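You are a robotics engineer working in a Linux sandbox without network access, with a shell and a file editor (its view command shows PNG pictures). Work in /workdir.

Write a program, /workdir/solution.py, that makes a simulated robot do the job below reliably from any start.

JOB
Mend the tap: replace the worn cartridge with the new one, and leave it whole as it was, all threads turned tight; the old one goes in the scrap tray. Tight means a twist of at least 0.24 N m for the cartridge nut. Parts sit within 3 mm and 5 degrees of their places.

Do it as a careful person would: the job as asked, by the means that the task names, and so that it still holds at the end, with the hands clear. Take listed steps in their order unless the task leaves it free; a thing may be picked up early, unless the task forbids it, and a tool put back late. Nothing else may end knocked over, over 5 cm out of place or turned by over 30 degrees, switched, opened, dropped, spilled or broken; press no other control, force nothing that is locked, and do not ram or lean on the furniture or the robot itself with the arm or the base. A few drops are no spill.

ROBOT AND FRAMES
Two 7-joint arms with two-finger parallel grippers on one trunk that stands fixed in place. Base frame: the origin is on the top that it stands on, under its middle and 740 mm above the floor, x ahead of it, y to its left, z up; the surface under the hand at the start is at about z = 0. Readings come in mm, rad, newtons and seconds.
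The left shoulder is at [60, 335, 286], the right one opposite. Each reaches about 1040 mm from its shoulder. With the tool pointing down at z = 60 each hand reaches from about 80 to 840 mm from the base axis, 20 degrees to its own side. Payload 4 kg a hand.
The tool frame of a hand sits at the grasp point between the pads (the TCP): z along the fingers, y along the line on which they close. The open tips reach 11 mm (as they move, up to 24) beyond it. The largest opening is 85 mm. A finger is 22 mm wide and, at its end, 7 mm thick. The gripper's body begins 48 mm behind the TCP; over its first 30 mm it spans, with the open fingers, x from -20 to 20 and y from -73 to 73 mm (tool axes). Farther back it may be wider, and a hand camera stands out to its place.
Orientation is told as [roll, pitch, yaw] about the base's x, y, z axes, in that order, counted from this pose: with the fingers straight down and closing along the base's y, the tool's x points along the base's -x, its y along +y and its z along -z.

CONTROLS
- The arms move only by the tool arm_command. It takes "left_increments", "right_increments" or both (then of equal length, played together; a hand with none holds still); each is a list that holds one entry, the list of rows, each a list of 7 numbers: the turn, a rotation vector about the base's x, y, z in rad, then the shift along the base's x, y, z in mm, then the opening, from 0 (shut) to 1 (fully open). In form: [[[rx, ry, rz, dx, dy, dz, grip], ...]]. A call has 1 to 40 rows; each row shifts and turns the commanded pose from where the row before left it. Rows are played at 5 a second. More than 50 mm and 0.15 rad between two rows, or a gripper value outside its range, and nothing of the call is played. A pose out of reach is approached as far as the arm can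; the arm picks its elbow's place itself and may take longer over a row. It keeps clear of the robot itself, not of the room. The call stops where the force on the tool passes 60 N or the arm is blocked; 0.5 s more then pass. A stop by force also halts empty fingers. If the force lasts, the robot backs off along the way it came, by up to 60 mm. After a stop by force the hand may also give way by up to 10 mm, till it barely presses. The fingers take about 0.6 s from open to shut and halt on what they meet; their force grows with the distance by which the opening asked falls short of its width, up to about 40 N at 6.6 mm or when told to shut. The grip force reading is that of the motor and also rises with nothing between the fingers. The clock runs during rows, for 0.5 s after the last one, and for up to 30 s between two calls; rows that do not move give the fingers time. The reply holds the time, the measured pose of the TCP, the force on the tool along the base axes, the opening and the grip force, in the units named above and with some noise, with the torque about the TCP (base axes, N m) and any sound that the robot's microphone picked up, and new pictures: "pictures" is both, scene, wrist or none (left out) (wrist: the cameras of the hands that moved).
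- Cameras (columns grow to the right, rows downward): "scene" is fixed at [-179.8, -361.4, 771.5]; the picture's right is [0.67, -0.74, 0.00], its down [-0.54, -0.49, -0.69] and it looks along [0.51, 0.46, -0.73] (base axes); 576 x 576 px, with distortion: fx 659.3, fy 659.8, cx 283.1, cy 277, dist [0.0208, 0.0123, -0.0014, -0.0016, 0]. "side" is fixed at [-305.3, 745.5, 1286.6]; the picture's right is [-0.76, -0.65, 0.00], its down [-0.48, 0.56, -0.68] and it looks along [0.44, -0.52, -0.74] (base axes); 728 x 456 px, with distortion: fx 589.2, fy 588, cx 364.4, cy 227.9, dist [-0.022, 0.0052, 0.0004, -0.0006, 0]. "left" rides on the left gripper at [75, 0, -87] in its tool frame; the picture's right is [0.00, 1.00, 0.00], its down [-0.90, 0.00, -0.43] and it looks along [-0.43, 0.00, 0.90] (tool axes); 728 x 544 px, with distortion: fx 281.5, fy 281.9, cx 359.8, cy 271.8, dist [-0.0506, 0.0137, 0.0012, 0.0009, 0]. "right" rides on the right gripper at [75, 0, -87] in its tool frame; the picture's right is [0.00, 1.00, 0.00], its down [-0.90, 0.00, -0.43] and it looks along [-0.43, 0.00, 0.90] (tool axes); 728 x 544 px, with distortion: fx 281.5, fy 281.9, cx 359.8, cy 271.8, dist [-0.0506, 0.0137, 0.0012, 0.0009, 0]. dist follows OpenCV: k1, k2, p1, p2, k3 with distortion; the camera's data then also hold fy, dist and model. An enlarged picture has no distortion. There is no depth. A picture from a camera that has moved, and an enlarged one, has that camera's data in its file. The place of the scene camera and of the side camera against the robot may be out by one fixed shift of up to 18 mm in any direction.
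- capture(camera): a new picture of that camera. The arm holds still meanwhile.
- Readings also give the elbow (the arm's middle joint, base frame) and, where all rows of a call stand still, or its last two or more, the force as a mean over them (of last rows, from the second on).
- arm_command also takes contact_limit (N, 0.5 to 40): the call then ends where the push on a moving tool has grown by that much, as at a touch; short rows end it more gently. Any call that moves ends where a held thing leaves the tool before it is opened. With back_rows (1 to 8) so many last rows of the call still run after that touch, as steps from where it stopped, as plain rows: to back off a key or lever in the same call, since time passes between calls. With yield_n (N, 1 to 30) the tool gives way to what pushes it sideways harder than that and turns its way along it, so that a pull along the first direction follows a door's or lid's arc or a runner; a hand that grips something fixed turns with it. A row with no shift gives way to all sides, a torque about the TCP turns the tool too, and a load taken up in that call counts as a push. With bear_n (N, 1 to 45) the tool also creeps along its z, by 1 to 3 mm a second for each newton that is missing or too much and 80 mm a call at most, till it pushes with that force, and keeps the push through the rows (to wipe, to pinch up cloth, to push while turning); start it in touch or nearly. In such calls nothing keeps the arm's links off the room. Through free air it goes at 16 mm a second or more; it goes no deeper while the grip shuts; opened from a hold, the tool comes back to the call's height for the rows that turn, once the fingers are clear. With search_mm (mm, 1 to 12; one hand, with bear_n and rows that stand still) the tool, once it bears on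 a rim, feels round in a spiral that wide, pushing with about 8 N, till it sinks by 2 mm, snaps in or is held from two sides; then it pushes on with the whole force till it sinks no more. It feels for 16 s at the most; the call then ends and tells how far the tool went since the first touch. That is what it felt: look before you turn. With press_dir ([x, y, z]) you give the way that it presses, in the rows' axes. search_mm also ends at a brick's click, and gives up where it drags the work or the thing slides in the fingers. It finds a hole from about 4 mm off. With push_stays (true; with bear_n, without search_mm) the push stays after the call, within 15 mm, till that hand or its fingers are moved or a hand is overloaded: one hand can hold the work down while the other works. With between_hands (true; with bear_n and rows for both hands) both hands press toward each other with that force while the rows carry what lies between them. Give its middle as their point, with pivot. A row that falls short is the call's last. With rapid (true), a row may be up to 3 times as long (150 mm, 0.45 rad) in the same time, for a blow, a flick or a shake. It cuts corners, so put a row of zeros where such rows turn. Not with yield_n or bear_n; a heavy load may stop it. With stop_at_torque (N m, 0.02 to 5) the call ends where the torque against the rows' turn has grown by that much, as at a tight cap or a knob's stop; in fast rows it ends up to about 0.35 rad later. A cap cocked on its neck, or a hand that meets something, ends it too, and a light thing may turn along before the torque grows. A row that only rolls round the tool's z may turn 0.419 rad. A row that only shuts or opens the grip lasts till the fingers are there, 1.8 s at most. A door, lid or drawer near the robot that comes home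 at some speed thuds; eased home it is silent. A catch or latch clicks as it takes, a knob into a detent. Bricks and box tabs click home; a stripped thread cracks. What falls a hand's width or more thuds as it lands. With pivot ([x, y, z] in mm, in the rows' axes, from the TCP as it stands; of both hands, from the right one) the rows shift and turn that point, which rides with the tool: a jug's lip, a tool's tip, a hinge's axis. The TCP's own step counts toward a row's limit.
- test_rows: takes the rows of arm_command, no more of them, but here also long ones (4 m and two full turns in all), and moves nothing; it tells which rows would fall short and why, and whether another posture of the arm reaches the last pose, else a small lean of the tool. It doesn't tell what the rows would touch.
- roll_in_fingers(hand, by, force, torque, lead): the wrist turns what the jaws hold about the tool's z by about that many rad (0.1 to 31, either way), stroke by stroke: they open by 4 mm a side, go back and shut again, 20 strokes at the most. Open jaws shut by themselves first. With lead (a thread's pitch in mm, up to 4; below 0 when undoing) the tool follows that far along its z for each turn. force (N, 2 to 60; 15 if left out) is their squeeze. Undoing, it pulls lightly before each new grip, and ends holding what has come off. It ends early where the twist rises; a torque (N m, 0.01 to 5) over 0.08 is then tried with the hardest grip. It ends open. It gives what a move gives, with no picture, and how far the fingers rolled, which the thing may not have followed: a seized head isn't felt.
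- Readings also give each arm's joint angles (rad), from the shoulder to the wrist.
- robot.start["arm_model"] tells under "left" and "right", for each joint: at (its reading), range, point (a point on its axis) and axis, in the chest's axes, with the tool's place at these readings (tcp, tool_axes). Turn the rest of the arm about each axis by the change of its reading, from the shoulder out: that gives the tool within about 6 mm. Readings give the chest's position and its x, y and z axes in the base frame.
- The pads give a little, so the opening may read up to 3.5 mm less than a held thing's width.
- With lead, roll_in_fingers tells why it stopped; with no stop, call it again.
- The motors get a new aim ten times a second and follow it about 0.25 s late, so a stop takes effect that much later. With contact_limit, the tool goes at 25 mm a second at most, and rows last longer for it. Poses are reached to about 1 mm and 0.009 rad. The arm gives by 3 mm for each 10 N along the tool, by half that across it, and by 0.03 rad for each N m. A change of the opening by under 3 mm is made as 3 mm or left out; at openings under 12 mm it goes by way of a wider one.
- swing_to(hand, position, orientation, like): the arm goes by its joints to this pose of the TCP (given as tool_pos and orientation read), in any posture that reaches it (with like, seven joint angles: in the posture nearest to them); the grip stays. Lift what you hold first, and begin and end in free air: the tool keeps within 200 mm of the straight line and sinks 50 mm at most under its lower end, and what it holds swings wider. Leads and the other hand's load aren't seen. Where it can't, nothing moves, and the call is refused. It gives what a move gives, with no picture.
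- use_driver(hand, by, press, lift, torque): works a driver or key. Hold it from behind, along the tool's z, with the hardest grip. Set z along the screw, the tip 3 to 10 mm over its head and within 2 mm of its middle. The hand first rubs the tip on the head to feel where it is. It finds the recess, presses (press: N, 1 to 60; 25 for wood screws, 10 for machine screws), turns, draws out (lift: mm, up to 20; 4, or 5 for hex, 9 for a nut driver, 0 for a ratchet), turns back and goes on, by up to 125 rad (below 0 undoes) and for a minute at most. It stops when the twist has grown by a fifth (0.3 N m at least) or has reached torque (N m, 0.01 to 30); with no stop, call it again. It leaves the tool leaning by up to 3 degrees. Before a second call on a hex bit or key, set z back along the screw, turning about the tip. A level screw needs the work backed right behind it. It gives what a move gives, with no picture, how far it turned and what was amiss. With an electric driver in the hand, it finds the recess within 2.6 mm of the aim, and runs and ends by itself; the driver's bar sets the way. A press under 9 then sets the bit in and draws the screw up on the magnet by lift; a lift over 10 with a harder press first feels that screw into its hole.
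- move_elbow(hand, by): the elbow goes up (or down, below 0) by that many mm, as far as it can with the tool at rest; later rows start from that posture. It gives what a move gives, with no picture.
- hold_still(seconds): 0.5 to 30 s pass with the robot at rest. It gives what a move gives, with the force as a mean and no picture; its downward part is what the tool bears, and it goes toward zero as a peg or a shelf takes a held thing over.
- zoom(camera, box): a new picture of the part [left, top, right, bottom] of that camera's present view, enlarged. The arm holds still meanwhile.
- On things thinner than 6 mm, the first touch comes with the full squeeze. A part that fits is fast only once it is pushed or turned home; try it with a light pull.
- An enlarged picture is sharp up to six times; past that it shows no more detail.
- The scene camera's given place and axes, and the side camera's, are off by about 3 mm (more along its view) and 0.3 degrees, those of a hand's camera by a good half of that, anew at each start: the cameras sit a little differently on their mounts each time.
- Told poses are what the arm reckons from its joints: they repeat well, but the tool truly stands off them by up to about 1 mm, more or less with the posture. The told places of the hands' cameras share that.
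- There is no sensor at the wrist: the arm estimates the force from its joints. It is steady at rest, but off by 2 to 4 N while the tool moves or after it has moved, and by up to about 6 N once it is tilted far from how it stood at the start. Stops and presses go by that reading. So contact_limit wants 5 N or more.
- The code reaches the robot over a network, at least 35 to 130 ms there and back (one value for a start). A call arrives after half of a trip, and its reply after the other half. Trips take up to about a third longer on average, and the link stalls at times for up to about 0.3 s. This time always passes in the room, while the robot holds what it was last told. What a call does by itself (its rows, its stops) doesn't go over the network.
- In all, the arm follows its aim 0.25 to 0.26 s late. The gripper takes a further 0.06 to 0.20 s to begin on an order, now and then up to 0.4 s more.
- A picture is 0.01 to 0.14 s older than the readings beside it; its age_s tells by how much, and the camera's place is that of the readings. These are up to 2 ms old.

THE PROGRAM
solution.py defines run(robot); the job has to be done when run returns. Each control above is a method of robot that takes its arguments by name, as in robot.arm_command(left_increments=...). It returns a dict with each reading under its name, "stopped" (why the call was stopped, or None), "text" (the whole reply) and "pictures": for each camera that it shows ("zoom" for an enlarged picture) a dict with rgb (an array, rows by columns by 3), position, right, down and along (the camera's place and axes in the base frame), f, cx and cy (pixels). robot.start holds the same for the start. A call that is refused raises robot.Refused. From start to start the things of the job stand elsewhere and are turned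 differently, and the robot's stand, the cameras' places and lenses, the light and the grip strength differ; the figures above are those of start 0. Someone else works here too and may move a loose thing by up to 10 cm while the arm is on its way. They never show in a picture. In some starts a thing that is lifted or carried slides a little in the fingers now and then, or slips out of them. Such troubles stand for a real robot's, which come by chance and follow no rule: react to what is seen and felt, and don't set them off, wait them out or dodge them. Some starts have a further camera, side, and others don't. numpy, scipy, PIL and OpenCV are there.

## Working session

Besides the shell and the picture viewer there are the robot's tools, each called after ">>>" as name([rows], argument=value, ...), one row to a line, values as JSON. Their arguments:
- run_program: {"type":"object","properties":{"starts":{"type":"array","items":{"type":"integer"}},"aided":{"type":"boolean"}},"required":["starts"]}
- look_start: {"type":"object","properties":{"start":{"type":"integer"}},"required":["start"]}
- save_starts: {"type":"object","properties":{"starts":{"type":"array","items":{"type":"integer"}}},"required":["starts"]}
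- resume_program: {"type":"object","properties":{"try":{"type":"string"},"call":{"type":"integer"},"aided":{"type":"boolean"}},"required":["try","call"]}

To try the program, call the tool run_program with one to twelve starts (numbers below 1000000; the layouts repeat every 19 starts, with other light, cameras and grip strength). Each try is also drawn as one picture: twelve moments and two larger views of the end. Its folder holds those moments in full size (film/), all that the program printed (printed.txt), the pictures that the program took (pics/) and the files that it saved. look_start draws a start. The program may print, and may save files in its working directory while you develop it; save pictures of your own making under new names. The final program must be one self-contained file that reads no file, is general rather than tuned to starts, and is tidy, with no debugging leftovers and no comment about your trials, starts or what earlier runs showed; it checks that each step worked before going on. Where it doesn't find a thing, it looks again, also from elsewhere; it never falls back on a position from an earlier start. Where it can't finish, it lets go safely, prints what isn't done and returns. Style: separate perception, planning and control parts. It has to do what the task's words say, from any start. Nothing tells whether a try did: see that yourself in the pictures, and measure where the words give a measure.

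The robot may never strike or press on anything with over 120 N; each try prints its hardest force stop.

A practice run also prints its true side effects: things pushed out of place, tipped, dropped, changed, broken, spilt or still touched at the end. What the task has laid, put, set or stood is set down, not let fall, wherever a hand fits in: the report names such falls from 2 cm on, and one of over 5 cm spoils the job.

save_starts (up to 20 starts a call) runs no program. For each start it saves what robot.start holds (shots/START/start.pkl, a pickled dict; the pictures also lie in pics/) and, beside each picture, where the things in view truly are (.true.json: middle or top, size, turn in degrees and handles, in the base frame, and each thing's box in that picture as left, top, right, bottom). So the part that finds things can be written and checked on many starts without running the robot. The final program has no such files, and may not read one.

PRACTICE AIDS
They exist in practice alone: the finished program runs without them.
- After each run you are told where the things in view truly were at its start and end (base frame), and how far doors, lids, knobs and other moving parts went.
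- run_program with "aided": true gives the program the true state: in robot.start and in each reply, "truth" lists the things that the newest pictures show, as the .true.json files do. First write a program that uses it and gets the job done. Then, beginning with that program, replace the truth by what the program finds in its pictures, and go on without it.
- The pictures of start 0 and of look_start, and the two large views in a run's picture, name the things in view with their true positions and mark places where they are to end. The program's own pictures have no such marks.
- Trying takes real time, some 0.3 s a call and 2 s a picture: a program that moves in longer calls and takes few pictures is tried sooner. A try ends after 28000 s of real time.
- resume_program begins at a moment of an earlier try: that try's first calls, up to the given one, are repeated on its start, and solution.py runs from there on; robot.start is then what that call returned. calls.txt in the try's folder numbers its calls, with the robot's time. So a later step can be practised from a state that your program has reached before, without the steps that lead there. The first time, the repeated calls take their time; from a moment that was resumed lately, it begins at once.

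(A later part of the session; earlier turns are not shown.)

```bash
cd /workdir; cat src/20_view.py; cat dev/mc.py dev/none.py dev/state.py dev/tail.py build.sh
```

```text
# ======================================================================================
# Perception: pictures
# ======================================================================================

MOUNT = pose((75, 0, -87), np.array([[0, -0.9025, -0.4307], [1, 0, 0], [0, -0.4307, 0.9025]]))


class Camera:
    """A pinhole camera with lens distortion, at the place that a picture tells.
    `slant` is how it truly sits on its mount."""

    def __init__(self, picture, slant):
        axes = np.stack([picture[k] for k in ("right", "down", "along")], 1)
        self.told = pose(picture["position"], Rotation.from_matrix(axes).as_matrix())
        self.height, self.width = picture["rgb"].shape[:2]
        self.f = picture["f"]
        self.matrix = np.array([[self.f, 0, picture["cx"]], [0, picture.get("fy", self.f), picture["cy"]],
                                [0, 0, 1]], float)
        self.dist = np.asarray(picture.get("dist", np.zeros(5)), float)
        self.place(self.told @ slant)

    def place(self, T):
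        self.eye, self.axes = T[:3, 3], T[:3, :3]

    def project(self, points):
        p = (np.asarray(points, float) - self.eye) @ self.axes
        depth = np.maximum(p[..., 2], 1e-3)
        x, y = np.clip(p[..., 0] / depth, -3, 3), np.clip(p[..., 1] / depth, -3, 3)
        k1, k2, p1, p2 = self.dist[:4]
        r2 = x * x + y * y
        gain = 1 + k1 * r2 + k2 * r2 * r2
        bent = np.stack([x * gain + 2 * p1 * x * y + p2 * (r2 + 2 * x * x),
                         y * gain + p1 * (r2 + 2 * y * y) + 2 * p2 * x * y], -1)
        return bent * np.diag(self.matrix)[:2] + self.matrix[:2, 2]

    def rays(self, pixels):
        flat = cv2.undistortPoints(np.asarray(pixels, float).reshape(-1, 1, 2), self.matrix, self.dist)[:, 0]
        return unit(np.c_[flat, np.ones(len(flat))]) @ self.axes.T

    def on_level(self, pixels, z):
        rays = self.rays(pixels)
        return self.eye + rays * ((z - self.eye[2]) / np.minimum(rays[:, 2], -1e-3))[:, None]

    def scale(self, point):
        """Pixels per mm at that point."""
        return self.f / np.maximum((point - self.eye) @ self.axes[:, 2], 1.0)

    def shows(self, pixels, margin=2):
        u, v = pixels[..., 0], pixels[..., 1]
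        return (u >= margin) & (v >= margin) & (u < self.width - margin) & (v < self.height - margin)

    def box_round(self, point, radius):
        """The part of the picture to enlarge for a ball of that radius."""
        size = np.array([self.width, self.height])
        half = size * np.clip(radius * self.scale(point) / self.height, 1 / 12, 1 / 2)
        middle = np.clip(self.project(point), half, size - half)
        return [int(round(c)) for c in (*(middle - half), *(middle + half))]


class View(Camera):
    """A picture. `balance` makes the table's colour grey; `opening` is given for a hand's camera."""

    def __init__(self, picture, slant, balance=1.0, opening=None):
        super().__init__(picture, slant)
        self.rgb = (np.asarray(picture["rgb"]) * balance).astype(np.float32)
        self.hand, self.opening = self.told @ inverse(MOUNT), opening
        self.fingers = [] if opening is None else [(s, self.hand) for s in gripper(round(opening))]
        self.blurs = {}

    def blurred(self, sigma):
        sigma = 0.7 * 1.5 ** max(0, round(np.log(sigma / 0.7) / np.log(1.5)))
        if sigma not in self.blurs:
            self.blurs[sigma] = cv2.GaussianBlur(self.rgb, (0, 0), sigma)
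        return self.blurs[sigma]

    def tint(self, colour):
        """How strongly each pixel shows the colour, from about 0 for grey to 1."""
        r, g, b = cv2.split(self.blurred(0.7))
        excess = {"red": r - 2 * g + np.minimum(g, b), "blue": b - np.maximum(r, g),
                  "wood": np.minimum(r - b, 3 * (g - b))}[colour]
        return excess / (np.maximum(r, b) + 25)

    def hidden(self, points, things):
        """Which points lie behind one of the (shape, pose) things or behind the own hand."""
        return screened(points, self.eye, [*things, *self.fingers])

    def silhouette(self, things, margin):
        """A mask of the things' solids, widened by so many pixels."""
        mask = np.zeros((self.height, self.width), np.uint8)
        for shape, T in things:
            for solid in shape.solids:
                points = carry(T, solid.skin(15.0))
                points = points[(points - self.eye) @ self.axes[:, 2] > 15]
                if len(points) > 2:
                    outline = np.clip(self.project(points), -2000, 3000).astype(np.int32)
                    cv2.fillConvexPoly(mask, cv2.convexHull(outline), 1)
        return cv2.dilate(mask, disc(margin)) > 0


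def disc(radius):
    return cv2.getStructuringElement(cv2.MORPH_ELLIPSE, (2 * int(radius) + 1,) * 2)


def screened(points, eye, things):
    """Which points the (shape, pose) things hide from the eye."""
    toward = unit(eye - points)
    hidden = np.zeros(len(points), bool)
    for shape, T in things:
        gap = carry(T, shape.middle) - points
        aside = gap - toward * np.maximum(np.sum(gap * toward, 1), 0)[:, None]
        live = np.flatnonzero((norm(aside) < shape.radius) & ~hidden)
        if len(live):
            to_own = inverse(T)
            hidden[live] = shape.blocks(carry(to_own, points[live]), carry(to_own, eye - 30 * toward[live]))
    return hidden


def sample(image, pixels):
    """The image's values at these places (an array of two or three axes, the last u and v)."""
    grid = np.asarray(pixels, np.float32).reshape(len(pixels), -1, 2)
    values = cv2.remap(image, grid[..., 0], grid[..., 1], cv2.INTER_LINEAR, borderMode=cv2.BORDER_REPLICATE)
    return values.reshape(np.shape(pixels)[:-1] + image.shape[2:])


def patches(mask, least):
    """The pixel lists of the mask's connected patches, the largest first."""
    count, labels, stats, _ = cv2.connectedComponentsWithStats(mask.astype(np.uint8), connectivity=4)
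    areas = stats[:, cv2.CC_STAT_AREA]
    return [np.argwhere(labels == i)[:, ::-1] for i in sorted(range(1, count), key=lambda i: -areas[i])[:60]
            if areas[i] >= least]


def steepness(view, blur):
    """By what share the colour changes from pixel to pixel."""
    logs = np.log(view.blurred(blur) + 12)
    return np.hypot(cv2.Sobel(logs, -1, 1, 0), cv2.Sobel(logs, -1, 0, 1)).max(-1) / 8


def bare_table(view):
    """A mask of the empty table top: the large, calm stretches of one grey."""
    logs = np.log(view.blurred(1.5) + 12)
    light = logs.mean(-1)
    hue = logs - light[..., None]
    calm = patches(cv2.erode((steepness(view, 1.5) < 0.022).astype(np.uint8), disc(2)), 2500)
    looks = [(p, np.median(light[p[:, 1], p[:, 0]]), np.median(hue[p[:, 1], p[:, 0]], 0)) for p in calm]
    looks = [(p, lit, tone) for p, lit, tone in looks if lit > np.log(55) and np.abs(tone).max() < 0.2]
    mask = np.zeros(light.shape, np.uint8)
    if looks:
        _, table_light, table_tone = looks[0]
        for p, lit, tone in looks:
            if abs(lit - table_light) < 0.25 and np.abs(tone - table_tone).max() < 0.04:
                mask[p[:, 1], p[:, 0]] = 1
        mask &= np.abs(hue - table_tone).max(-1) < 0.09
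    return cv2.dilate(cv2.erode(mask, disc(2)), disc(4)) > 0


def ground_heights(view):
    """For each pixel the height of what it shows, where that is the bare table or a board of
    pale wood lying on it; endless elsewhere."""
    bare, red = bare_table(view), view.blurred(1.5)[..., 0]
    boards = np.zeros(bare.shape, np.uint8)
    if bare.any():
        beside = cv2.dilate(bare.astype(np.uint8), disc(12))
        for u, v in (patch.T for patch in patches((view.tint("wood") > 0.22) & (red > np.median(red[bare])), 1500)):
            boards[v, u] = beside[v, u].mean() > 0.05
    boards = cv2.morphologyEx(boards | bare, cv2.MORPH_CLOSE, disc(10)) & cv2.dilate(boards, disc(20))
    return np.where(bare, 0, np.where(boards, BOARD_HEIGHT, np.inf))


def paper(view):
    """For each pixel, from 1 to -1, whether it shows pale paper or something else; 0 on the own hand."""
    red, bare = view.blurred(1.5)[..., 0], bare_table(view)
    pale = (red > 0.8 * np.median(red[bare] if bare.any() else red)) & (view.tint("wood") < 0.24) & ~bare
    verdict = np.where(cv2.morphologyEx(pale.astype(np.uint8), cv2.MORPH_CLOSE, disc(3)), 1, -1)
    verdict = np.pad((verdict * ~view.silhouette(view.fingers, 3))[1:-1, 1:-1], 1)
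    return verdict.astype(np.float32)


def white_balance(picture):
    view = View(picture, pose())
    table = view.rgb[bare_table(view)]
    grey = np.median(table, 0) if len(table) else np.ones(3)
    return grey.mean() / grey


import sys; sys.path.insert(0,'/workdir/dev')
from state import *
from multiprocessing import Pool
RUNS=['029_start22','029_start11','029_start14','029_start18','029_start23','029_start31','030_start26','030_start27','030_start15','030_start28','030_start24','031_start38','031_start39','031_start40','031_start41','031_start44','031_start48']
def lie(part,tilt,at,rng):
    ax=turn(EZ,rng.uniform(0,7))@turn(EY,np.radians(tilt))@turn(EZ,rng.uniform(0,7) if part is not LEVER else 0)
    return pose(np.r_[at-(ax@part.pivot)[:2],-(part.skin@ax[2]).min()],ax)
def sample_case(m,kind,rng):
    part,tilt,src=kind
    for _ in range(300):
        if src=='moved': c=carry(m.world.places[part],part.pivot)[:2]; d=rng.uniform(55,100)
        else:
            c0=carry(m.world.places[part],part.pivot)[:2]; c=m.tap[:2,3]; d=40+abs(rng.normal(0,140))
        a=rng.uniform(0,7); T=lie(part,tilt,c+d*np.array([np.cos(a),np.sin(a)]),rng)
        pts=carry(T,part.skin); top=pts.copy(); top[:,2]=25
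        up=raised(T,38)
        if SLAB.distance(carry(inverse(m.tap),carry(T,part.pivot)*(1,1,0)+30*EZ))<-7 and m.world.distance(carry(up,part.skin)+EZ*3,[part]).min()>1: return up
        if m.world.distance(pts,[part]).min()>2 and m.world.distance(top,[part]).min()>2 and m.world.table.height(pts).max()<10: return T
def attempt(m,part):
    pl=m.planner; T=m.world.places[part]; start=m.arm.pose
    turns=np.arange(0,2*np.pi,np.pi/6) if part in (NUT,DOME) else [0]
    for how,ts,p in (('direct',[Target(m.seat(part)@upright((0,0,0),a)) for a in turns],0.3),('park',None,np.pi)):
        ts=ts or pl.parking(part,m.tap)
        for _ in range(6):
            g=pl.grasp(part,ts,p)
            if not g: break
            goal=backed(T@g.pose,STAND_OFF)
            if next(pl.routes(start,goal,50),None): return how,g
            pl.reach.barred.append(goal)
    return 'NONE',None
def prep(run,part):
    m=state(run,4); m.work_with(m.arm.side); m.mind(m.arm,m.idle); m.arm.reach.barred=[]
    for q in (LEVER,DOME,NUT): m.world.places.pop(q)
    m.tap0=m.tap
    for q in (LEVER,DOME,NUT): m.world.places[q]=min(m.planner.parking(q,m.tap),key=lambda t:t.cost).pose
    for q in (NEW,NUT,DOME,LEVER):
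        if q is part: break
        m.world.places[q]=m.seat(q)
    return m
KINDS={'NEWm':(NEW,0,'moved'),'NUTm':(NUT,0,'moved'),'DOMEm':(DOME,0,'moved'),'LEVERm':(LEVER,0,'moved'),'NEW90':(NEW,90,'drop'),'NUT0':(NUT,0,'drop'),'NUT90':(NUT,90,'drop'),'NUT180':(NUT,180,'drop'),'DOME0':(DOME,0,'drop'),'DOME180':(DOME,180,'drop'),'LEVER0':(LEVER,0,'drop'),'LEVER180':(LEVER,176,'drop')}
def job(a):
    run,name,n=a; kind=KINDS[name]; part=kind[0]; rng=np.random.default_rng(abs(sum(map(ord,run+name)))); out=[]
    m=prep(run,part); T0=m.world.places[part]
    if name=='NEWm' and tilt_of(T0)>1: kind=(NEW,90,'moved')
    for k in range(n):
        m.world.places[part]=T0; T=m.world.places[part]=sample_case(m,kind,rng); m.arm.reach.barred=[]; t0=time.time()
        how,g=attempt(m,part); c=carry(T,part.pivot)
        out.append((name,how,run,carry(inverse(m.tap),c).round()[:2].tolist(),round(norm(c[:2]-m.arm.reach.shoulder[:2])),round(time.time()-t0,1),T))
    return out
if __name__=='__main__':
    names=sys.argv[2:] or KINDS
    R=[]
    for k in names:
        with Pool(2) as p: R+=sum(p.map(job,[(r,k,int(sys.argv[1])) for r in RUNS],1),[])
        pickle.dump(R,open('/tmp/mc.pkl','wb'))
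        print(k,dict(collections.Counter(r[1] for r in R if r[0]==k)),'max %.0fs'%max(r[5] for r in R if r[0]==k),' '.join('%s%s/%d'%(r[2][9:],[int(x) for x in r[3]],r[4]) for r in R if r[0]==k and r[1]=='NONE').replace(', ',','),flush=True)
import sys; sys.path[:0]=['/workdir/dev']
from mc import *
R=[r for r in pickle.load(open('/tmp/mc.pkl','rb')) if r[1]=='NONE' and (not sys.argv[1:] or r[0] in sys.argv[1:])]
ims=[]
for name,how,run,c,rad,t,T in R[:12]:
    part=KINDS[name][0]; m=prep(run,part); m.world.places[part]=T; pl=m.planner
    gs=[off_the_ground(part,T,g) for g in grasps_of(part) if (T@g.pose)[2,2]<-0.4]
    gs=[g for g in gs if np.isfinite(g.cost) and fits_the_jaws(part,g)]
    a=[g for g in gs if np.isfinite(pl.awkwardness(T@g.pose))]
    b=[g for g in a if np.isfinite(pl.tightness(part,T,g))]
    sp=pl.parking(part,m.tap)
    c2=[g for g in b[:30] if pl.placing(part,g,sp)]
    rt=[g for g in c2 if next(pl.routes(m.arm.pose,backed(T@g.pose,STAND_OFF),50),None)]
    print(name,run,c,'fit',len(gs),'reach',len(a),'free',len(b),'spots',len(sp),'placed',len(c2),'routed',len(rt))
    im=np.ascontiguousarray(mapim(m)); p=T[:3,3]; cv2.circle(im,(im.shape[1]-1-int((p[1]+900)*.3),im.shape[0]-1-int((p[0]+300)*.3)),14,(0,255,0),1); cv2.putText(im,name+' '+run,(5,20),0,.6,(255,255,255)); ims.append(im[40:380,:])
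while len(ims)%3: ims.append(0*ims[0])
cv2.imwrite('/workdir/m.png',np.vstack([np.hstack(ims[i:i+3]) for i in range(0,len(ims),3)]))
import sys,time,glob,pickle,collections; sys.path[:0]=['/workdir/dev','/workdir']
from replay import *
class Un(pickle.Unpickler):
    def persistent_load(self,k): return None if k=='robot' else getattr(sol,k)
    def find_class(self,m,n): return getattr(sol,n) if m=='devsol' else super().find_class(m,n)
def state(run,k):
    m=Mender.__new__(Mender); m.__dict__.update(Un(open(glob.glob('/workdir/runs/%s*/state%d.pkl'%(run,k))[0],'rb')).load()); return m
def why(pl,part,T,grasp):
    w=pl.world; hand,wide=T@grasp.pose,grasp.width+JAW_GAP
    c=[[round(float(w.clearance(s,hand,[part])),1) for s in gripper(round(o))] for o in (wide,grasp.width)]
    hover=backed(hand,STAND_OFF)
    return c, round(float(min(pl.room(S,wide,None,[part]) for S in line(hand,hover,20))),1), 'hov %.1f'%pl.reach.strain(hover), pl.way_out(hand,grasp.width,Load(part,inverse(grasp.pose))) is not None, 'tight %.2f'%pl.tightness(part,T,grasp)
def remap(m):
    """rebuilds the map of an old state with the present code"""
    old=m.world.table; t=TableMap()
    for v in m.panorama+[a.first_view for a in m.arms.values()]: t.add(v)
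    t.lowest=np.minimum(t.lowest,old.lowest); t.modelled=old.modelled; m.world.table=t
    for s in (TRUNK,*ARM_FEET): m.world.places[s]=pose(); t.leave_out(s,pose())
    T=find_leaflet(m.tap,m.panorama,[]); m.world.places[LEAFLET]=T; t.leave_out(LEAFLET,T)
    m.arm.reach.barred=[]; return m
def mapim(m):
    h=m.world.table.ceiling; im=cv2.applyColorMap(np.clip(h/400*255,0,255).astype(np.uint8),cv2.COLORMAP_JET); im=cv2.resize(im,None,fx=3,fy=3,interpolation=0)
    for sh,T in m.world.others():
        for p in carry(T,sh.skin): cv2.circle(im,(int((p[1]+900)*.3),int((p[0]+300)*.3)),0,(255,255,255))
    return im[::-1,::-1]

# ---------------------------------------------------------------- development only
import sys as _sys, time as _time, pickle as _pickle, traceback as _tb
np.set_printoptions(precision=2, suppress=True, linewidth=220)
import builtins as _b
_log = open('log.txt', 'w')
def print(*a, **k):
    k.pop('file', None); _b.print(*a, file=_log, flush=True, **k)
    if a and isinstance(a[0], str) and a[0].startswith(('Could', 'The tap', 'real', 'Trace', 'Trying')): _b.print(*[str(x)[-300:] for x in a])
FOOT0, FOOT1 = ARM_FEET
_G = globals(); _n = [0]; _ctx = {}
def _name(s): return next((k for k in ('LEVER','DOME','NUT','NEW','WORN','SLAB','BLOCK','TRAY','SPOUT','BODY','TRUNK','LEAFLET','FOOT0','FOOT1','OTHER_HAND') if _G[k] is s), '?')
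def _P(T): return '(%.2f %.2f %.2f|y%.1f t%.1f)' % (*T[:3,3], np.degrees(yaw_of(T)), np.degrees(min(tilt_of(T),np.pi-tilt_of(T)) if T[2,2]<-.999 else tilt_of(T)))
def _draw(view, shape, T, others):
    im = np.ascontiguousarray(np.clip(view.rgb,0,255).astype(np.uint8))
    e = seen_edges(view, shape, T, others, 9)
    for u, v in view.project(carry(T, e[:, :3])): cv2.circle(im, (int(u*8), int(v*8)), 12, (0,255,0), -1, cv2.LINE_AA, 3)
    return im
def _wrap_loc(fn):
    f = _G[fn]
    def g(part, *a, **k):
        t0=_time.time(); r = f(part, *a, **k); _n[0] += 1
        views = [x for x in a if isinstance(x, View)] or [x for x in a if isinstance(x, list) and x and isinstance(x[0], View)][0]
        others = next((x for x in a if isinstance(x, list) and x and isinstance(x[0], tuple)), [])
        extra = ''
        if fn == 'locate_held':
            h0, h1 = inverse(views[0].hand) @ a[0], inverse(views[0].hand) @ r.pose
            extra = 'moved %s %s' % (carry(h1,part.pivot)-carry(h0,part.pivot), np.degrees(rotation_between(h0, h1)))
        print('  #%d %s %s %s s=%.2f %s [%.1fs]' % (_n[0], fn[7:], _name(part), _P(r.pose), r.support, extra, _time.time()-t0))
        cv2.imwrite('f%02d_%s_%s.jpg' % (_n[0], fn[7:], _name(part)), np.hstack([cv2.resize(_draw(v, part, r.pose, others), (546,408), interpolation=cv2.INTER_AREA) for v in views])[..., ::-1], [1, 80])
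        _pickle.dump(dict(fn=fn, part=_name(part), args=[x for x in a if isinstance(x, np.ndarray) or (isinstance(x,list) and x and isinstance(x[0],(int,float)))], others=[(_name(s), T) for s, T in others], views=[v._src for v in views], result=tuple(r)), open('f%02d.pkl' % _n[0], 'wb'))
        return r
    _G[fn] = g
for _f in ('locate_standing','locate_near','locate_held','locate_anyhow'): _wrap_loc(_f)
_vi = View.__init__
def _vinit(self, picture, slant, balance=1.0, opening=None):
    _vi(self, picture, slant, balance, opening)
    self._src = dict(picture={k: v for k, v in picture.items() if k != 'rgb'}, slant=slant, balance=balance, opening=opening, jpg=cv2.imencode('.jpg', picture['rgb'], [1, 96])[1])
View.__init__ = _vinit
_call = Arm.call
def _c(self, control, **a):
    r = _call(self, control, **a); _ctx['calls'] = _ctx.get('calls', 0) + 1
    ex = [l for l in self.reading['text'].split('\n') if l and not l.startswith(('left_','right_','t:','chest','stop')) and 'joints allow' not in l]
    opts = {k: v for k, v in a.items() if 'increments' not in k and k != 'hand'}
    if opts or r or ex or VERBOSE:
        print('    t%.0f %s %s %s w%.1f F%s q%s %s %s' % (self.reading['t'], self.side[0] + ' ' + control[:4], opts, _P(self.pose), self.opening, self.read('wrist_force'), self.read('joint angles'), (r or '')[:100], [e[:150] for e in ex] or ''))
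    return r
Arm.call = _c
def _wrap_m(cls, fn, show):
    f = getattr(cls, fn)
    def g(self, *a, **k):
        t0=_time.time(); r = f(self, *a, **k); print(' ', fn, show(self, a, r), '[%.1fs]' % (_time.time()-t0)); return r
    setattr(cls, fn, g)
_wrap_m(Planner, 'grasp', lambda s, a, r: (_name(a[0]), r and ('w%.0f p%.0f c%.1f' % (r.width, np.degrees(r.pitch), r.cost), _P(s.world.places[a[0]] @ r.pose))))
_wrap_m(Planner, 'parking', lambda s, a, r: (len(r), sorted({(round(t.pose[0,3]), round(t.pose[1,3]), round(float(t.cost),1)) for t in r}, key=lambda x: x[2])[:3]))
_wrap_m(Mender, 'lower_to', lambda s, a, r: '%.2f %s' % (r, _P(s.arm.pose @ s.arm.load.pose)))
def _map(s):
    h = s.world.table.ceiling; im = cv2.applyColorMap(np.clip(h/400*255,0,255).astype(np.uint8), cv2.COLORMAP_JET); im = cv2.resize(im, None, fx=4, fy=4, interpolation=0)
    for sh, T in s.world.others():
        for p in carry(T, sh.skin): cv2.circle(im, (int((p[1]+900)*.4), int((p[0]+300)*.4)), 0, (255,255,255))
    for a in s.arms.values():
        cv2.line(im, *[(int((p[1]+900)*.4), int((p[0]+300)*.4)) for p in (a.reach.shoulder, a.pose[:3,3])], (255,0,255), 2)
    cv2.imwrite('map.png', im[::-1, ::-1])
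    return s.arm.side, _P(s.tap), {_name(k): _P(T) for k, T in s.world.others() if _name(k) in ('TRAY','BLOCK','NEW','SPOUT','LEAFLET')}
_wrap_m(Mender, 'survey', lambda s, a, r: _map(s))
_travel = Mender.travel
def _tr(self, goal, *onward):
    t0 = _time.time(); r = _travel(self, goal, *onward)
    if not r: print('  travel failed', _P(self.arm.pose), '->', _P(goal), 'routes', len(list(itertools.islice(self.planner.routes(self.arm.pose, goal, self.arm.opening, self.arm.load), 4))), _ctx.get('test', '')[:200], '[%.1fs]' % (_time.time()-t0))
    return r
Mender.travel = _tr
_cal = calibrate
def calibrate(s):
    r = _cal(s); print('  calibrate', len(s), r[0][:3,3], np.degrees(rotation_between(pose(), r[0])), r[1], '%.2f' % r[2]); return r
class _Pk(_pickle.Pickler):
    def persistent_id(self, o):
        if isinstance(o, Shape): return _name(o) if _name(o) != '?' else None
        if o is _ctx.get('robot'): return 'robot'
class _Un(_pickle.Unpickler):
    def persistent_load(self, k): return _ctx['robot'] if k == 'robot' else _G[k]
    def find_class(self, m, n): return _G[n] if n in _G and isinstance(_G[n], type) and not m.startswith(('numpy', 'builtins')) else super().find_class(m, n)
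class _Count:
    def __init__(self, r): self._r, self.start, self.Refused, self.n = r, r.start, r.Refused, 0
    def __getattr__(self, k):
        f = getattr(self._r, k)
        def g(**a):
            self.n += 1; r = f(**a)
            if k == 'test_rows': _ctx['test'] = r['text']
            if r.get('t', 0) > self.start.get('t', 0) + CAP: raise KeyboardInterrupt('time cap')
            return r
        return g
import types as _types
_mod = _types.ModuleType('devsol'); _mod.__dict__.update(_G); _sys.modules['devsol'] = _mod
for _o in list(_G.values()):
    if isinstance(_o, type) and _o.__module__ == __name__: _o.__module__ = 'devsol'
_steps = Mender.steps
def _msteps(self):
    out = []
    for k, (name, step) in enumerate(_steps(self)):
        def g(k=k, name=name, step=step):
            if RESUME and k <= RESUME[1]:
                if k == RESUME[1]:
                    self.__dict__.update(_Un(open(RESUME[0] + '/state%d.pkl' % k, 'rb')).load())
                    for a in self.arms.values(): a.reading = self.robot.start
                return
            step()
            for v in self.panorama + [a.first_view for a in self.arms.values()]: v.blurs = {}
            if SAVE: _Pk(open('state%d.pkl' % k, 'wb')).dump(self.__dict__)
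            print('== step %d done (%s) call %d t=%.0f' % (k, name, self.robot.n, self.arm.reading['t']))
        out.append((name, g))
    return out
Mender.steps = _msteps
_mi = Mender.__init__
def _minit(self, robot):
    if RESUME: self.robot = robot
    else: _mi(self, robot)
Mender.__init__ = _minit
RESUME = None
SAVE = True
CAP = 1300
_run = run
VERBOSE = True
def run(robot):
    t0 = _time.time()
    robot = _ctx['robot'] = _Count(robot)
    try: _run(robot)
    except (Exception, KeyboardInterrupt): print('Traceback', _tb.format_exc())
    import resource
    print('real %.0fs cpu %.0fs calls %d mem %d MB' % (_time.time()-t0, _time.process_time(), _ctx.get('calls', 0), resource.getrusage(resource.RUSAGE_SELF).ru_maxrss / 1024))
#!/bin/bash
cd /workdir; cat src/[0-9]*.py > dev/sol.py
if [ "$1" = final ]; then cp dev/sol.py solution.py; else cat dev/sol.py dev/tail.py > solution.py; fi
python3 -c "import ast;ast.parse(open('solution.py').read())"
```

```bash
cd /workdir; cat src/25_fit.py src/30_find.py
```

```text
# ======================================================================================
# Perception: fitting a shape's edges to pictures
# ======================================================================================

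# `support` is the share of the shape's visible edges that the pictures bear out.
Fit = namedtuple("Fit", "pose support")

# How far a fit may stray from where it began: mm along, then rad about, x, y and z.
FREE = (20, 20, 20, 0.3, 0.3, 0.3)
STANDING = (20, 20, 0.01, 1e-4, 1e-4, 0.3)
PINCHED = (20, 0.15, 20, 0.004, 0.3, 0.3)


def seen_edges(view, shape, T, others, spacing):
    """The shape's edge samples, in its own frame and some pixels apart, that the view shows."""
    step = max(round(4 * spacing / view.scale(carry(T, shape.middle))) / 4, 0.75)
    edges = shape.edges(carry(inverse(T), view.eye), step)
    points = carry(T, edges[:, :3])
    keep = view.shows(view.project(points), 4) & (shape.distance(edges[:, :3]) > -0.3)
    edges, points = edges[keep], points[keep]
    return edges[~view.hidden(points, [(shape, T), *others])]


def edge_pixels(view, edges, T):
    """Where the edge samples lie in the picture, and which way they run there."""
    points = carry(T, edges[:, :3])
    pixels = view.project(points)
    return pixels, unit(view.project(points + 0.1 * edges[:, 3:] @ T[:3, :3].T) - pixels)


def contrast(a, b):
    return norm(a - b) / (0.5 * norm(a + b) + 60)


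def match_edges(view, edges, T, reach):
    """For each edge sample the nearest clear edge within reach mm: place, normal and weight."""
    pixels, along = edge_pixels(view, edges, T)
    across = along[:, ::-1] * (1, -1)
    span = max(reach * view.scale(carry(T, edges[:, :3].mean(0))), 2.5)
    offsets = np.linspace(-span, span, 25)
    blur = max(1.0, span / 7)
    places = pixels[:, None] + across[:, None] * offsets[:, None]

    def change(way):
        return contrast(*(sample(view.blurred(blur), places + s * blur * way[:, None]) for s in (1, -1)))

    sharp = np.maximum(change(across) - 0.7 * change(along), 0)
    inner = sharp[:, 1:-1]
    peaks = (inner >= sharp[:, :-2]) & (inner >= sharp[:, 2:])
    merit = peaks * np.sqrt(np.minimum(inner, 0.3)) * np.exp(-(offsets[1:-1] / span) ** 2)
    rows, best = np.arange(len(sharp)), merit.argmax(1) + 1
    a, b, c = (sharp[rows, best + k] for k in (-1, 0, 1))
    fine = np.clip(0.5 * (a - c) / np.minimum(a - 2 * b + c, -1e-6), -0.5, 0.5)
    found = pixels + across * (offsets[best] + fine * (offsets[1] - offsets[0]))[:, None]
    return found, across, np.clip((b - 0.012) / 0.05, 0, 1) * (merit.max(1) > 0)


def edge_gaps(shape, T, views, others, reach):
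    """Rows of edge point, gap in mm, the gap's slope along x, y and z, weight and mm per pixel."""
    rows = [np.zeros((0, 9))]
    for view in views:
        edges = seen_edges(view, shape, T, others, 6)
        if len(edges):
            found, across, weight = match_edges(view, edges, T, reach)
            points = carry(T, edges[:, :3])
            grain = 1 / view.scale(points.mean(0))
            gaps = [np.sum((view.project(points + d) - found) * across, 1) * grain for d in (0, EX, EY, EZ)]
            rows.append(np.column_stack([points, gaps[0], *(g - gaps[0] for g in gaps[1:]), weight,
                                         np.full(len(points), grain)]))
    return np.split(np.vstack(rows), [3, 4, 7, 8], axis=1)


def refine(shape, start, views, others, leeway, axes, reach):
    """Robust Gauss-Newton on the gaps between the shape's edges and those in the pictures."""
    T = start
    to_leeway = np.kron(np.eye(2), axes.T) / np.array(leeway)[:, None]
    stiffness = to_leeway.T @ to_leeway
    for reach in np.geomspace(reach, 0.9, 5):
        points, gap, slope, weight, grain = edge_gaps(shape, T, views, others, reach)
        pivot = carry(T, shape.pivot)
        jacobian = np.hstack([slope, np.cross(points - pivot, slope)])
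        strayed = np.r_[pivot - carry(start, shape.pivot), rotation_between(start, T)][:, None]
        step = np.zeros((6, 1))
        for _ in range(4):
            trust = weight / (1 + ((gap + jacobian @ step) / np.maximum(0.3 * reach, grain)) ** 2)
            step = -np.linalg.solve(jacobian.T @ (trust * jacobian) + stiffness,
                                    jacobian.T @ (trust * gap) + stiffness @ strayed)
        T = nudged(T, pivot, step[:3, 0], step[3:, 0])
    _, gap, _, weight, grain = edge_gaps(shape, T, views, others, 1.2)
    borne = weight * np.exp(-(gap / np.maximum(0.45, 1.2 * grain)) ** 2)
    return Fit(T, borne.sum() / (len(borne) + 15))


def edge_maps(view, shrink):
    """The shrunk picture's edge strength for eight directions of an edge, less the clutter."""
    small = cv2.resize(view.rgb, None, fx=shrink, fy=shrink, interpolation=cv2.INTER_AREA)
    small = cv2.GaussianBlur(small, (0, 0), 0.8)
    gx, gy = cv2.Sobel(small, -1, 1, 0) / 4, cv2.Sobel(small, -1, 0, 1) / 4
    across = [norm(gy * np.cos(a) - gx * np.sin(a)) / (norm(small) + 60) for a in np.arange(8) * np.pi / 8]
    maps = [np.clip((across[k] - 0.7 * across[k - 4] - 0.01) / 0.1, 0, 1) for k in range(8)]
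    maps = np.array([cv2.GaussianBlur(cv2.dilate(m, disc(1)), (0, 0), 0.7) for m in maps])
    return maps - cv2.GaussianBlur(maps.mean(0), (0, 0), 5)


def best_starts(shape, starts, shifts, views, grain):
    """Tries each start at each of the shifts, `grain` mm apart; gives the poses, best first."""
    middle = carry(starts[0], shape.middle)
    shrinks = [min(1.0, 2.2 / (grain * view.scale(middle))) for view in views]
    maps = [edge_maps(view, shrink) for view, shrink in zip(views, shrinks)]
    ranked = []
    for T in starts:
        total, count = np.zeros(len(shifts)), 10
        middle = carry(T, shape.middle)
        for view, shrink, strength in zip(views, shrinks, maps):
            pixels, along = edge_pixels(view, seen_edges(view, shape, T, [], 3.5 / shrink), T)
            bins = np.round(np.arctan2(along[:, 1], along[:, 0]) * 8 / np.pi).astype(int) % 8
            moves = view.project(middle + shifts) - view.project(middle)
            growth = view.scale(middle + shifts) / view.scale(middle)
            centre = view.project(middle)
            places = (centre + (pixels - centre) * growth[:, None, None] + moves[:, None] + 0.5) * shrink
            u, v = (np.clip(places[..., k].astype(int), 0, strength.shape[2 - k] - 1) for k in (0, 1))
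            total += strength[bins, v, u].sum(1)
            count += len(pixels)
        ranked.append((total.max() / count, shifted(T, shifts[total.argmax()])))
    return [T for _, T in sorted(ranked, key=lambda r: -r[0])]


def spun_to_dots(part, T, views, others):
    """The pose turned about its own axis so that its dots lie on the red and the blue one."""
    spins = [T @ upright((0, 0, 0), a) for a in np.radians(np.arange(0, 360, 4))]
    dots = np.array([carry(S, part.dots) for S in spins])
    score = np.zeros(len(spins))
    for view in views:
        for k, colour in enumerate(("red", "blue")):
            size = 1.2 * view.scale(dots[0, k])
            tint = cv2.GaussianBlur(np.clip(view.tint(colour), 0, 1), (0, 0), max(size, 0.5))
            score += sample(tint, view.project(dots[:, k])) * ~view.hidden(dots[:, k], [(part, T), *others])
    return spins[score.argmax()] if score.max() > 0.15 else T


def locate(shape, starts, shifts, views, others, leeway, grain=1.5, axes=np.eye(3), tries=3):
    """The best fit of the shape from among the starts and their shifts."""
    starts = best_starts(shape, starts, shifts, views, grain)[:tries]
    best = max((refine(shape, T, views, others, leeway, axes, 1.5 * grain) for T in starts),
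               key=lambda fit: fit.support)
    if shape in (NEW, WORN):
        return refine(shape, spun_to_dots(shape, best.pose, views, others), views, others, leeway, axes, 1.5)
    return best


def better(unmoved, moved):
    return moved if moved.support > unmoved.support + 0.02 else unmoved


def spins_of(part, step):
    """Enough turns about its axis to cover all looks of the part."""
    return np.arange(0, part.period - 1e-6, step) if part.period else np.zeros(1)


def locate_standing(part, T, views, others, reach=9):
    """Fits a part that stands upright near pose T, at any turn."""
    starts = [T @ upright((0, 0, 0), a) for a in spins_of(part, 0.2 if part is not LEVER else 0.09)]
    shifts = lattice(ticks_within(reach, 1.5), ticks_within(reach, 1.5), [0])
    return better(refine(part, T, views, others, STANDING, np.eye(3), 1.5),
                  locate(part, starts, shifts, views, others, STANDING))


def locate_near(part, T, views, others):
    """Fits a part that lies about at pose T, however it may lean."""
    return better(refine(part, T, views, others, FREE, np.eye(3), 1.5),
                  locate(part, [T], lattice(*[ticks_within(4.5, 1.5)] * 3), views, others, FREE))


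def locate_held(part, T, view):
    """Fits a part between the pads, where it may have slid and swung from pose T."""
    axes = view.hand[:3, :3]
    pinch = carry(view.hand, (0, 0, tip_reach(view.opening) - 7))
    spins = np.radians({LEVER: [0, -6, 6], NUT: [0, -15, 15, 30]}.get(part, [0]))
    starts = [nudged(T @ upright((0, 0, 0), spin), pinch, 0, axes[:, 1] * swing)
              for swing in np.radians([0, -5, 5, -10, 10, -16, 16, -23, 23, -30, 30]) for spin in spins]
    shifts = lattice(ticks_within(9, 1.5), [0], ticks_within(9, 1.5)) @ axes.T
    T, support = better(refine(part, T, [view], [], PINCHED, axes, 1.5),
                        locate(part, starts, shifts, [view], [], PINCHED, axes=axes))
    if view.opening < STEM + 2:  # the pads lie flat on the square stem, and may hide the dots
        T = T @ upright((0, 0, 0), wrap(yaw_of(inverse(T) @ view.hand), np.pi / 2))
    return Fit(T, support)


def locate_anyhow(part, spot, levels, views, others):
    """Fits a part that lies in any way near the spot, its lowest point on one of the levels."""
    shifts = lattice(ticks_within(24, 3), ticks_within(24, 3), np.subtract(levels, np.mean(levels)))
    best = Fit(None, 0)
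    for tilts in ((0, 13), (28, 46, 68, 90), (112, 135, 160, 180)):
        starts = []
        for tilt in np.radians(tilts):
            for way in np.linspace(0, 2 * np.pi, max(1, round(20 * np.sin(tilt))), endpoint=False):
                for spin in spins_of(part, 0.3 if part is LEVER else 0.5):
                    axes = turn(EZ, way) @ turn(EY, tilt) @ turn(EZ, spin)
                    foot = np.mean(levels) - (part.skin @ axes[2]).min()
                    starts.append(pose(np.r_[spot[:2] - (axes @ part.pivot)[:2], foot], axes))
        fit = locate(part, starts, shifts, views, others, FREE, grain=3, tries=5)
        best = max(best, fit, key=lambda fit: fit.support)
        if best.support > 0.55:
            break
    return best


# ======================================================================================
# Perception: finding things, and the lie of the table
# ======================================================================================

def dot_centres(view, colour, z):
    """The pixel places of small round dots of that colour, taken to lie at height z."""
    tint = view.tint(colour)
    centres = []
    for patch in patches(tint > 0.16, 3):
        values = tint[patch[:, 1], patch[:, 0]]
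        weights = np.clip(values / np.percentile(values, 90) - 0.3, 0, 0.4)
        centre = np.average(patch, 0, weights)
        radius = np.sqrt(weights.sum() / 0.4 / np.pi) / view.scale(view.on_level(centre, z)[0])
        if 1.5 < radius < 5:
            centres.append(centre)
    return centres


def dot_pairs(view):
    """The red and blue dots that could be those of the seated lever: pixels and lever pose."""
    z = LEVER.seat + LEVER.dots[0, 2]
    pairs = []
    for pixels in itertools.product(dot_centres(view, "red", z), dot_centres(view, "blue", z)):
        red, blue = view.on_level(pixels, z)
        if abs(norm(red - blue) - 16) < 2.5:
            yaw = np.arctan2(blue[0] - red[0], red[1] - blue[1])
            pairs.append((np.array(pixels), upright(np.r_[(red + blue)[:2] / 2, LEVER.seat], yaw)))
    return pairs


def find_tap(views):
    """The tap's frame: a pair of dots with the slab under it. None if there is none."""
    shifts = lattice(ticks_within(12, 3), ticks_within(12, 3), [0])
    fits = []
    for view in views:
        for _, lever in dot_pairs(view):
            tap = raised(lever, -LEVER.seat)
            starts = [tap @ upright((0, 0, 0), a) for a in ticks_within(0.25, 0.025)]
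            fits.append(locate(SLAB, starts, shifts, views, [(BODY, tap), (LEVER, lever)], STANDING, 3))
    best = max(fits, key=lambda fit: fit.support, default=None)
    return best.pose if best and best.support > 0.3 else None


def find_spout(tap, views):
    starts = [tap @ upright((0, 0, 0), a) for a in np.radians(np.arange(0, 360, 2))]
    return best_starts(SPOUT, starts, np.zeros((1, 3)), views, 4)[0]


def find_box(shape, colour, views, others):
    """The pose of a box-like thing of that colour on the table, or None."""
    size, fits = np.sort(shape.size[:2]), []
    for view in views:
        for patch in patches(cv2.morphologyEx((view.tint(colour) > 0.16).astype(np.uint8),
                                              cv2.MORPH_OPEN, disc(2)), 500):
            ground = view.on_level(patch[::5], 0.7 * shape.size[2])[:, :2].astype(np.float32)
            middle, sides, angle = cv2.minAreaRect(ground)
            if np.all(np.abs(np.sort(sides) - size) < 22):
                crosswise = (sides[0] > sides[1]) != (shape.size[0] > shape.size[1])
                start = upright((*middle, 0), np.radians(angle + 90 * crosswise))
                if all(apart(start, fit.pose)[0] > 25 for fit in fits):
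                    starts = [start @ upright((0, 0, 0), a) for a in ticks_within(0.12, 0.04)]
                    shifts = lattice(ticks_within(12, 3), ticks_within(12, 3), [0])
                    fits.append(locate(shape, starts, shifts, views, others, STANDING, 3, tries=1))
    best = max(fits, key=lambda fit: fit.support, default=None)
    return best.pose if best and best.support > 0.2 else None


def find_leaflet(tap, views, others):
    """The pose of the leaflet that stands near the tap, or None."""
    face = carry(LEAFLET_FACE.frame, lattice(np.linspace(-190, 190, 5), [0], [20, 120, 270]))
    rim = np.vstack([carry(LEAFLET_FACE.frame, lattice([-235, 235], [0], [20, 70, 120])),
                     lattice(np.linspace(-190, 190, 5), [-25], [0])])
    points, signs = np.vstack([face, rim]), np.r_[np.ones(len(face)), -np.ones(len(rim))]
    papers = [paper(view) for view in views]
    places = tap[:3, 3] + lattice(ticks_within(440, 20), ticks_within(440, 20), [0])
    ranked = []
    for axes in (turn(EZ, yaw) for yaw in np.arange(0, 2 * np.pi, 0.1)):
        facing = places[(places - tap[:3, 3]) @ axes[:, 1] > 60]
        score = sum(sample(image, view.project(facing[:, None] + points @ axes.T)) @ signs
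                    for view, image in zip(views, papers))
        ranked.append((score.max(), pose(facing[score.argmax()], axes)))
    rough = max(ranked, key=lambda r: r[0])[1]
    starts = [rough @ upright((0, 0, 0), a) for a in ticks_within(0.16, 0.02)]
    shifts = lattice(ticks_within(32, 4), ticks_within(32, 4), [0])
    fit = locate(Shape([LEAFLET_FACE]), starts, shifts, views, others, STANDING, 4)
    return fit.pose if fit.support > 0.45 else None


def gather(sightings, radius):
    """Merges (point, weight) sightings into spots, the best attested first."""
    spots = []
    while sightings:
        points, weights = (np.array(column) for column in zip(*sightings))
        near = norm(points[:, None, :2] - points[None, :, :2]) < radius
        group = near[(near @ weights).argmax()]
        spots.append(np.average(points[group], 0, weights[group]))
        sightings = [s for s, taken in zip(sightings, group) if not taken]
    return spots


def blue_spots(views):
    """Places on the table that show the blue of the new cartridge's body."""
    sightings = []
    for view in views:
        for patch in patches(view.tint("blue") > 0.25, 12):
            point = view.on_level(patch.mean(0), 22)[0]
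            area = len(patch) / view.scale(point) ** 2
            if 100 < area < 2500 and norm(point - view.eye) < 1000:
                sightings.append((point, min(area, 600)))
    return gather(sightings, 30)


def new_edges(before, now):
    """From 0 to 1, how plainly each pixel shows an edge that an earlier picture from the same
    place did not. A shadow's edge is too soft to count for much."""
    grid = lattice(np.arange(now.height), np.arange(now.width))[:, ::-1]
    earlier = sample(steepness(before, 0.7), before.project(now.on_level(grid, 10)).reshape(now.height, -1, 2))
    return np.clip((steepness(now, 0.7) - 1.3 * cv2.dilate(earlier, disc(2)) - 0.04) / 0.08, 0, 1)


def changed_spots(pairs, known, places, least):
    """Those of the places where pairs of (earlier, later) views show something new, the plainest first."""
    votes, views = np.zeros(len(places)), np.zeros(len(places))
    for before, now in pairs:
        clear = (~now.silhouette([*known, *now.fingers], 5)).astype(np.float32)
        pixels = now.project(places)
        seen = now.shows(pixels) * sample(cv2.GaussianBlur(clear, (0, 0), 4), pixels)
        votes += seen * sample(cv2.GaussianBlur(new_edges(before, now) * clear, (0, 0), 8), pixels) ** 0.7
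        views += seen
    votes /= views + 1.5
    spots = []
    while votes.max() > least and len(spots) < 3:
        spots.append(places[votes.argmax()])
        votes[norm(places - spots[-1]) < 45] = 0
    return spots


def has_its_colour(part, T, views):
    """Whether the part at pose T shows what tells it from others: the nut is of brass, and of
    the two cartridges the new one has a blue body."""
    def share(colour, least, rings):
        points = carry(T, np.vstack([circle_edge(r, z, 4)[:, :3] for r, z in rings]))
        tints = [sample(view.tint(colour), view.project(points))[~view.hidden(points, [(part, T)])] for view in views]
        return np.mean(np.concatenate(tints) > least)

    if part is NUT:
        return share("wood", 0.35, [(15, 0), (17.4, 3), (15, 16.3)]) > 0.5
    if part in (NEW, WORN) and T[2, 3] < 80:
        return (share("blue", 0.2, [(17.4, 12), (17.4, 26), (14.5, 35.7)]) > 0.4) == (part is NEW)
    return True


class TableMap:
    """For each cell of the table, the height above which it is known to be free. Wherever a
    picture shows the ground, the line of sight to it is free; two pictures have to agree."""

    CELL, LOW, COUNT, UNKNOWN = 10.0, np.array([-300.0, -900.0]), (135, 180), 900.0

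    def __init__(self):
        self.cells = self.LOW + self.CELL * (lattice(*map(np.arange, self.COUNT)) + 0.5)
        self.lowest = np.full((2, len(self.cells)), self.UNKNOWN)
        self.modelled = np.zeros(len(self.cells), bool)
        self.update()

    def add(self, view):
        ground = ground_heights(view)
        heights = np.full(len(self.cells), self.UNKNOWN)
        for z in np.arange(min(400, view.eye[2] - 60) // 20, -1, -1) * 20:
            pixels = view.project(np.c_[self.cells, np.full(len(self.cells), z)])
            shown = np.flatnonzero(view.shows(pixels))
            u, v = pixels[shown].round().astype(int).T
            heights[shown[ground[v, u] <= z]] = z
        self.lowest = np.sort(np.vstack([self.lowest, heights]), 0)[:2]
        self.update()

    def leave_out(self, shape, T):
        """Leaves the ground of a thing, and its shadow, to the thing's own model."""
        outline = cv2.convexHull(carry(T, shape.skin)[:, :2].astype(np.float32))
        near = np.flatnonzero(norm(self.cells - carry(T, shape.middle)[:2]) < shape.radius + 32)
        self.modelled[near] |= [cv2.pointPolygonTest(outline, tuple(map(float, self.cells[i])), True) > -32
                                for i in near]
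        self.update()

    def update(self):
        heights = np.where(self.modelled, 0, self.lowest[1]).astype(np.float32).reshape(self.COUNT)
        self.ceiling = cv2.dilate(cv2.medianBlur(heights, 3), disc(1))
        self.room = self.CELL * cv2.distanceTransform((self.ceiling == 0).astype(np.uint8), cv2.DIST_L2, 5)

    def index(self, points):
        cell = ((np.asarray(points)[..., :2] - self.LOW) / self.CELL).astype(int)
        return tuple(np.clip(cell[..., k], 0, self.COUNT[k] - 1) for k in (0, 1))

    def height(self, points):
        return self.ceiling[self.index(points)]

    def free_radius(self, points):
        return self.room[self.index(points)]


def calibrate(sightings):
    """From the lever's dots as seen from several places, as (view, pixels): the camera's slant
    on its mount, the point midway between the dots, and the misfit in mm."""
    z = LEVER.seat + LEVER.dots[0, 2]

    def slant_of(x):
        return pose(x[:3], turn(x[3:6], 1))

    def misfits(x):
        rows = []
        for view, pixels in sightings:
            view.place(view.told @ slant_of(x))
            rows.append(view.on_level(pixels, z)[:, :2].ravel() - x[6:])
        return np.concatenate(rows)

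    first, pixels = sightings[0]
    guess = np.r_[np.zeros(6), first.on_level(pixels, z)[:, :2].ravel()]
    x = least_squares(lambda x: np.r_[misfits(x) / 0.15, x[:3] / 2, x[3:6] / 0.004], guess, loss="soft_l1").x
    return slant_of(x), (x[6:8] + x[8:]) / 2, np.sqrt(np.mean(misfits(x) ** 2))
```

```bash
cd /workdir; ./build.sh; export OMP_NUM_THREADS=1; nproc; timeout 570 python3 dev/mc.py 4 NEW90 NUT0 NUT90 NUT180 DOME0 DOME180 LEVER0 LEVER180
```

```text
1
NEW90 {'park': 53, 'NONE': 15} max 7s 22[70,-53]/412 11[238,60]/494 14[144,-80]/485 14[113,-49]/446 14[45,-49]/382 31[119,-21]/667 31[79,-13]/655 27[-77,-154]/350 15[123,-67]/478 39[122,-82]/532 39[53,-56]/505 44[61,1]/379 48[66,-3]/638 48[121,-83]/603 48[52,-57]/584
NUT0 {'park': 20, 'direct': 43, 'NONE': 5} max 2s 11[250,24]/521 14[-98,2]/231 31[124,-133]/574 26[223,36]/506 28[250,25]/640
NUT90 {'park': 40, 'NONE': 28} max 1s 22[126,117]/440 22[6,59]/321 14[36,41]/348 18[-160,311]/260 23[-4,54]/407 23[25,-45]/343 31[-37,46]/671 27[-28,-193]/289 15[51,20]/370 15[117,-78]/480 15[-93,30]/251 28[133,78]/516 28[193,-266]/817 24[51,20]/428 24[117,-78]/544 24[-93,30]/330 38[190,-124]/626 39[-4,54]/569 39[26,-45]/498 40[184,-46]/603 40[51,38]/582 40[82,-13]/558 41[22,-56]/371 41[28,-138]/416 48[-87,105]/679 48[134,-3]/674 48[-4,54]/658 48[25,-45]/581
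NUT180 {'park': 59, 'NONE': 9} max 4s 14[-47,8]/276 31[-99,47]/660 31[-138,146]/753 26[50,-29]/386 27[301,194]/621 27[47,-8]/419 39[53,-19]/535 40[87,132]/681 48[53,-20]/616
DOME0 {'park': 6, 'direct': 58, 'NONE': 4} max 4s 18[50,-22]/386 31[179,-21]/697 31[-111,10]/621 41[120,-35]/454
DOME180 {'park': 58, 'NONE': 10} max 10s 14[238,-64]/569 23[71,-51]/371 31[241,78]/815 27[41,-36]/394 15[128,2]/445 39[71,-51]/521 41[123,69]/438 48[-3,226]/819 48[71,-51]/599 48[6,69]/675
LEVER0 {'direct': 49, 'NONE': 18, 'park': 1} max 2s 22[-171,31]/157 11[12,-63]/398 18[29,-76]/388 23[80,-24]/397 31[-148,-7]/600 27[63,-45]/379 15[132,-60]/482 28[12,-63]/549 24[133,-59]/542 38[-112,-142]/479 39[80,-24]/548 41[-196,-147]/273 41[145,67]/461 41[111,189]/435 44[-109,126]/169 48[-77,179]/753 48[80,-24]/627 48[-130,190]/754
LEVER180 {'park': 58, 'NONE': 10} max 6s 14[78,-8]/400 23[4,-74]/308 31[-94,209]/820 31[30,182]/820 26[-98,72]/208 27[122,-56]/357 41[58,-22]/392 41[4,143]/321 44[55,-11]/381 48[61,49]/681
```

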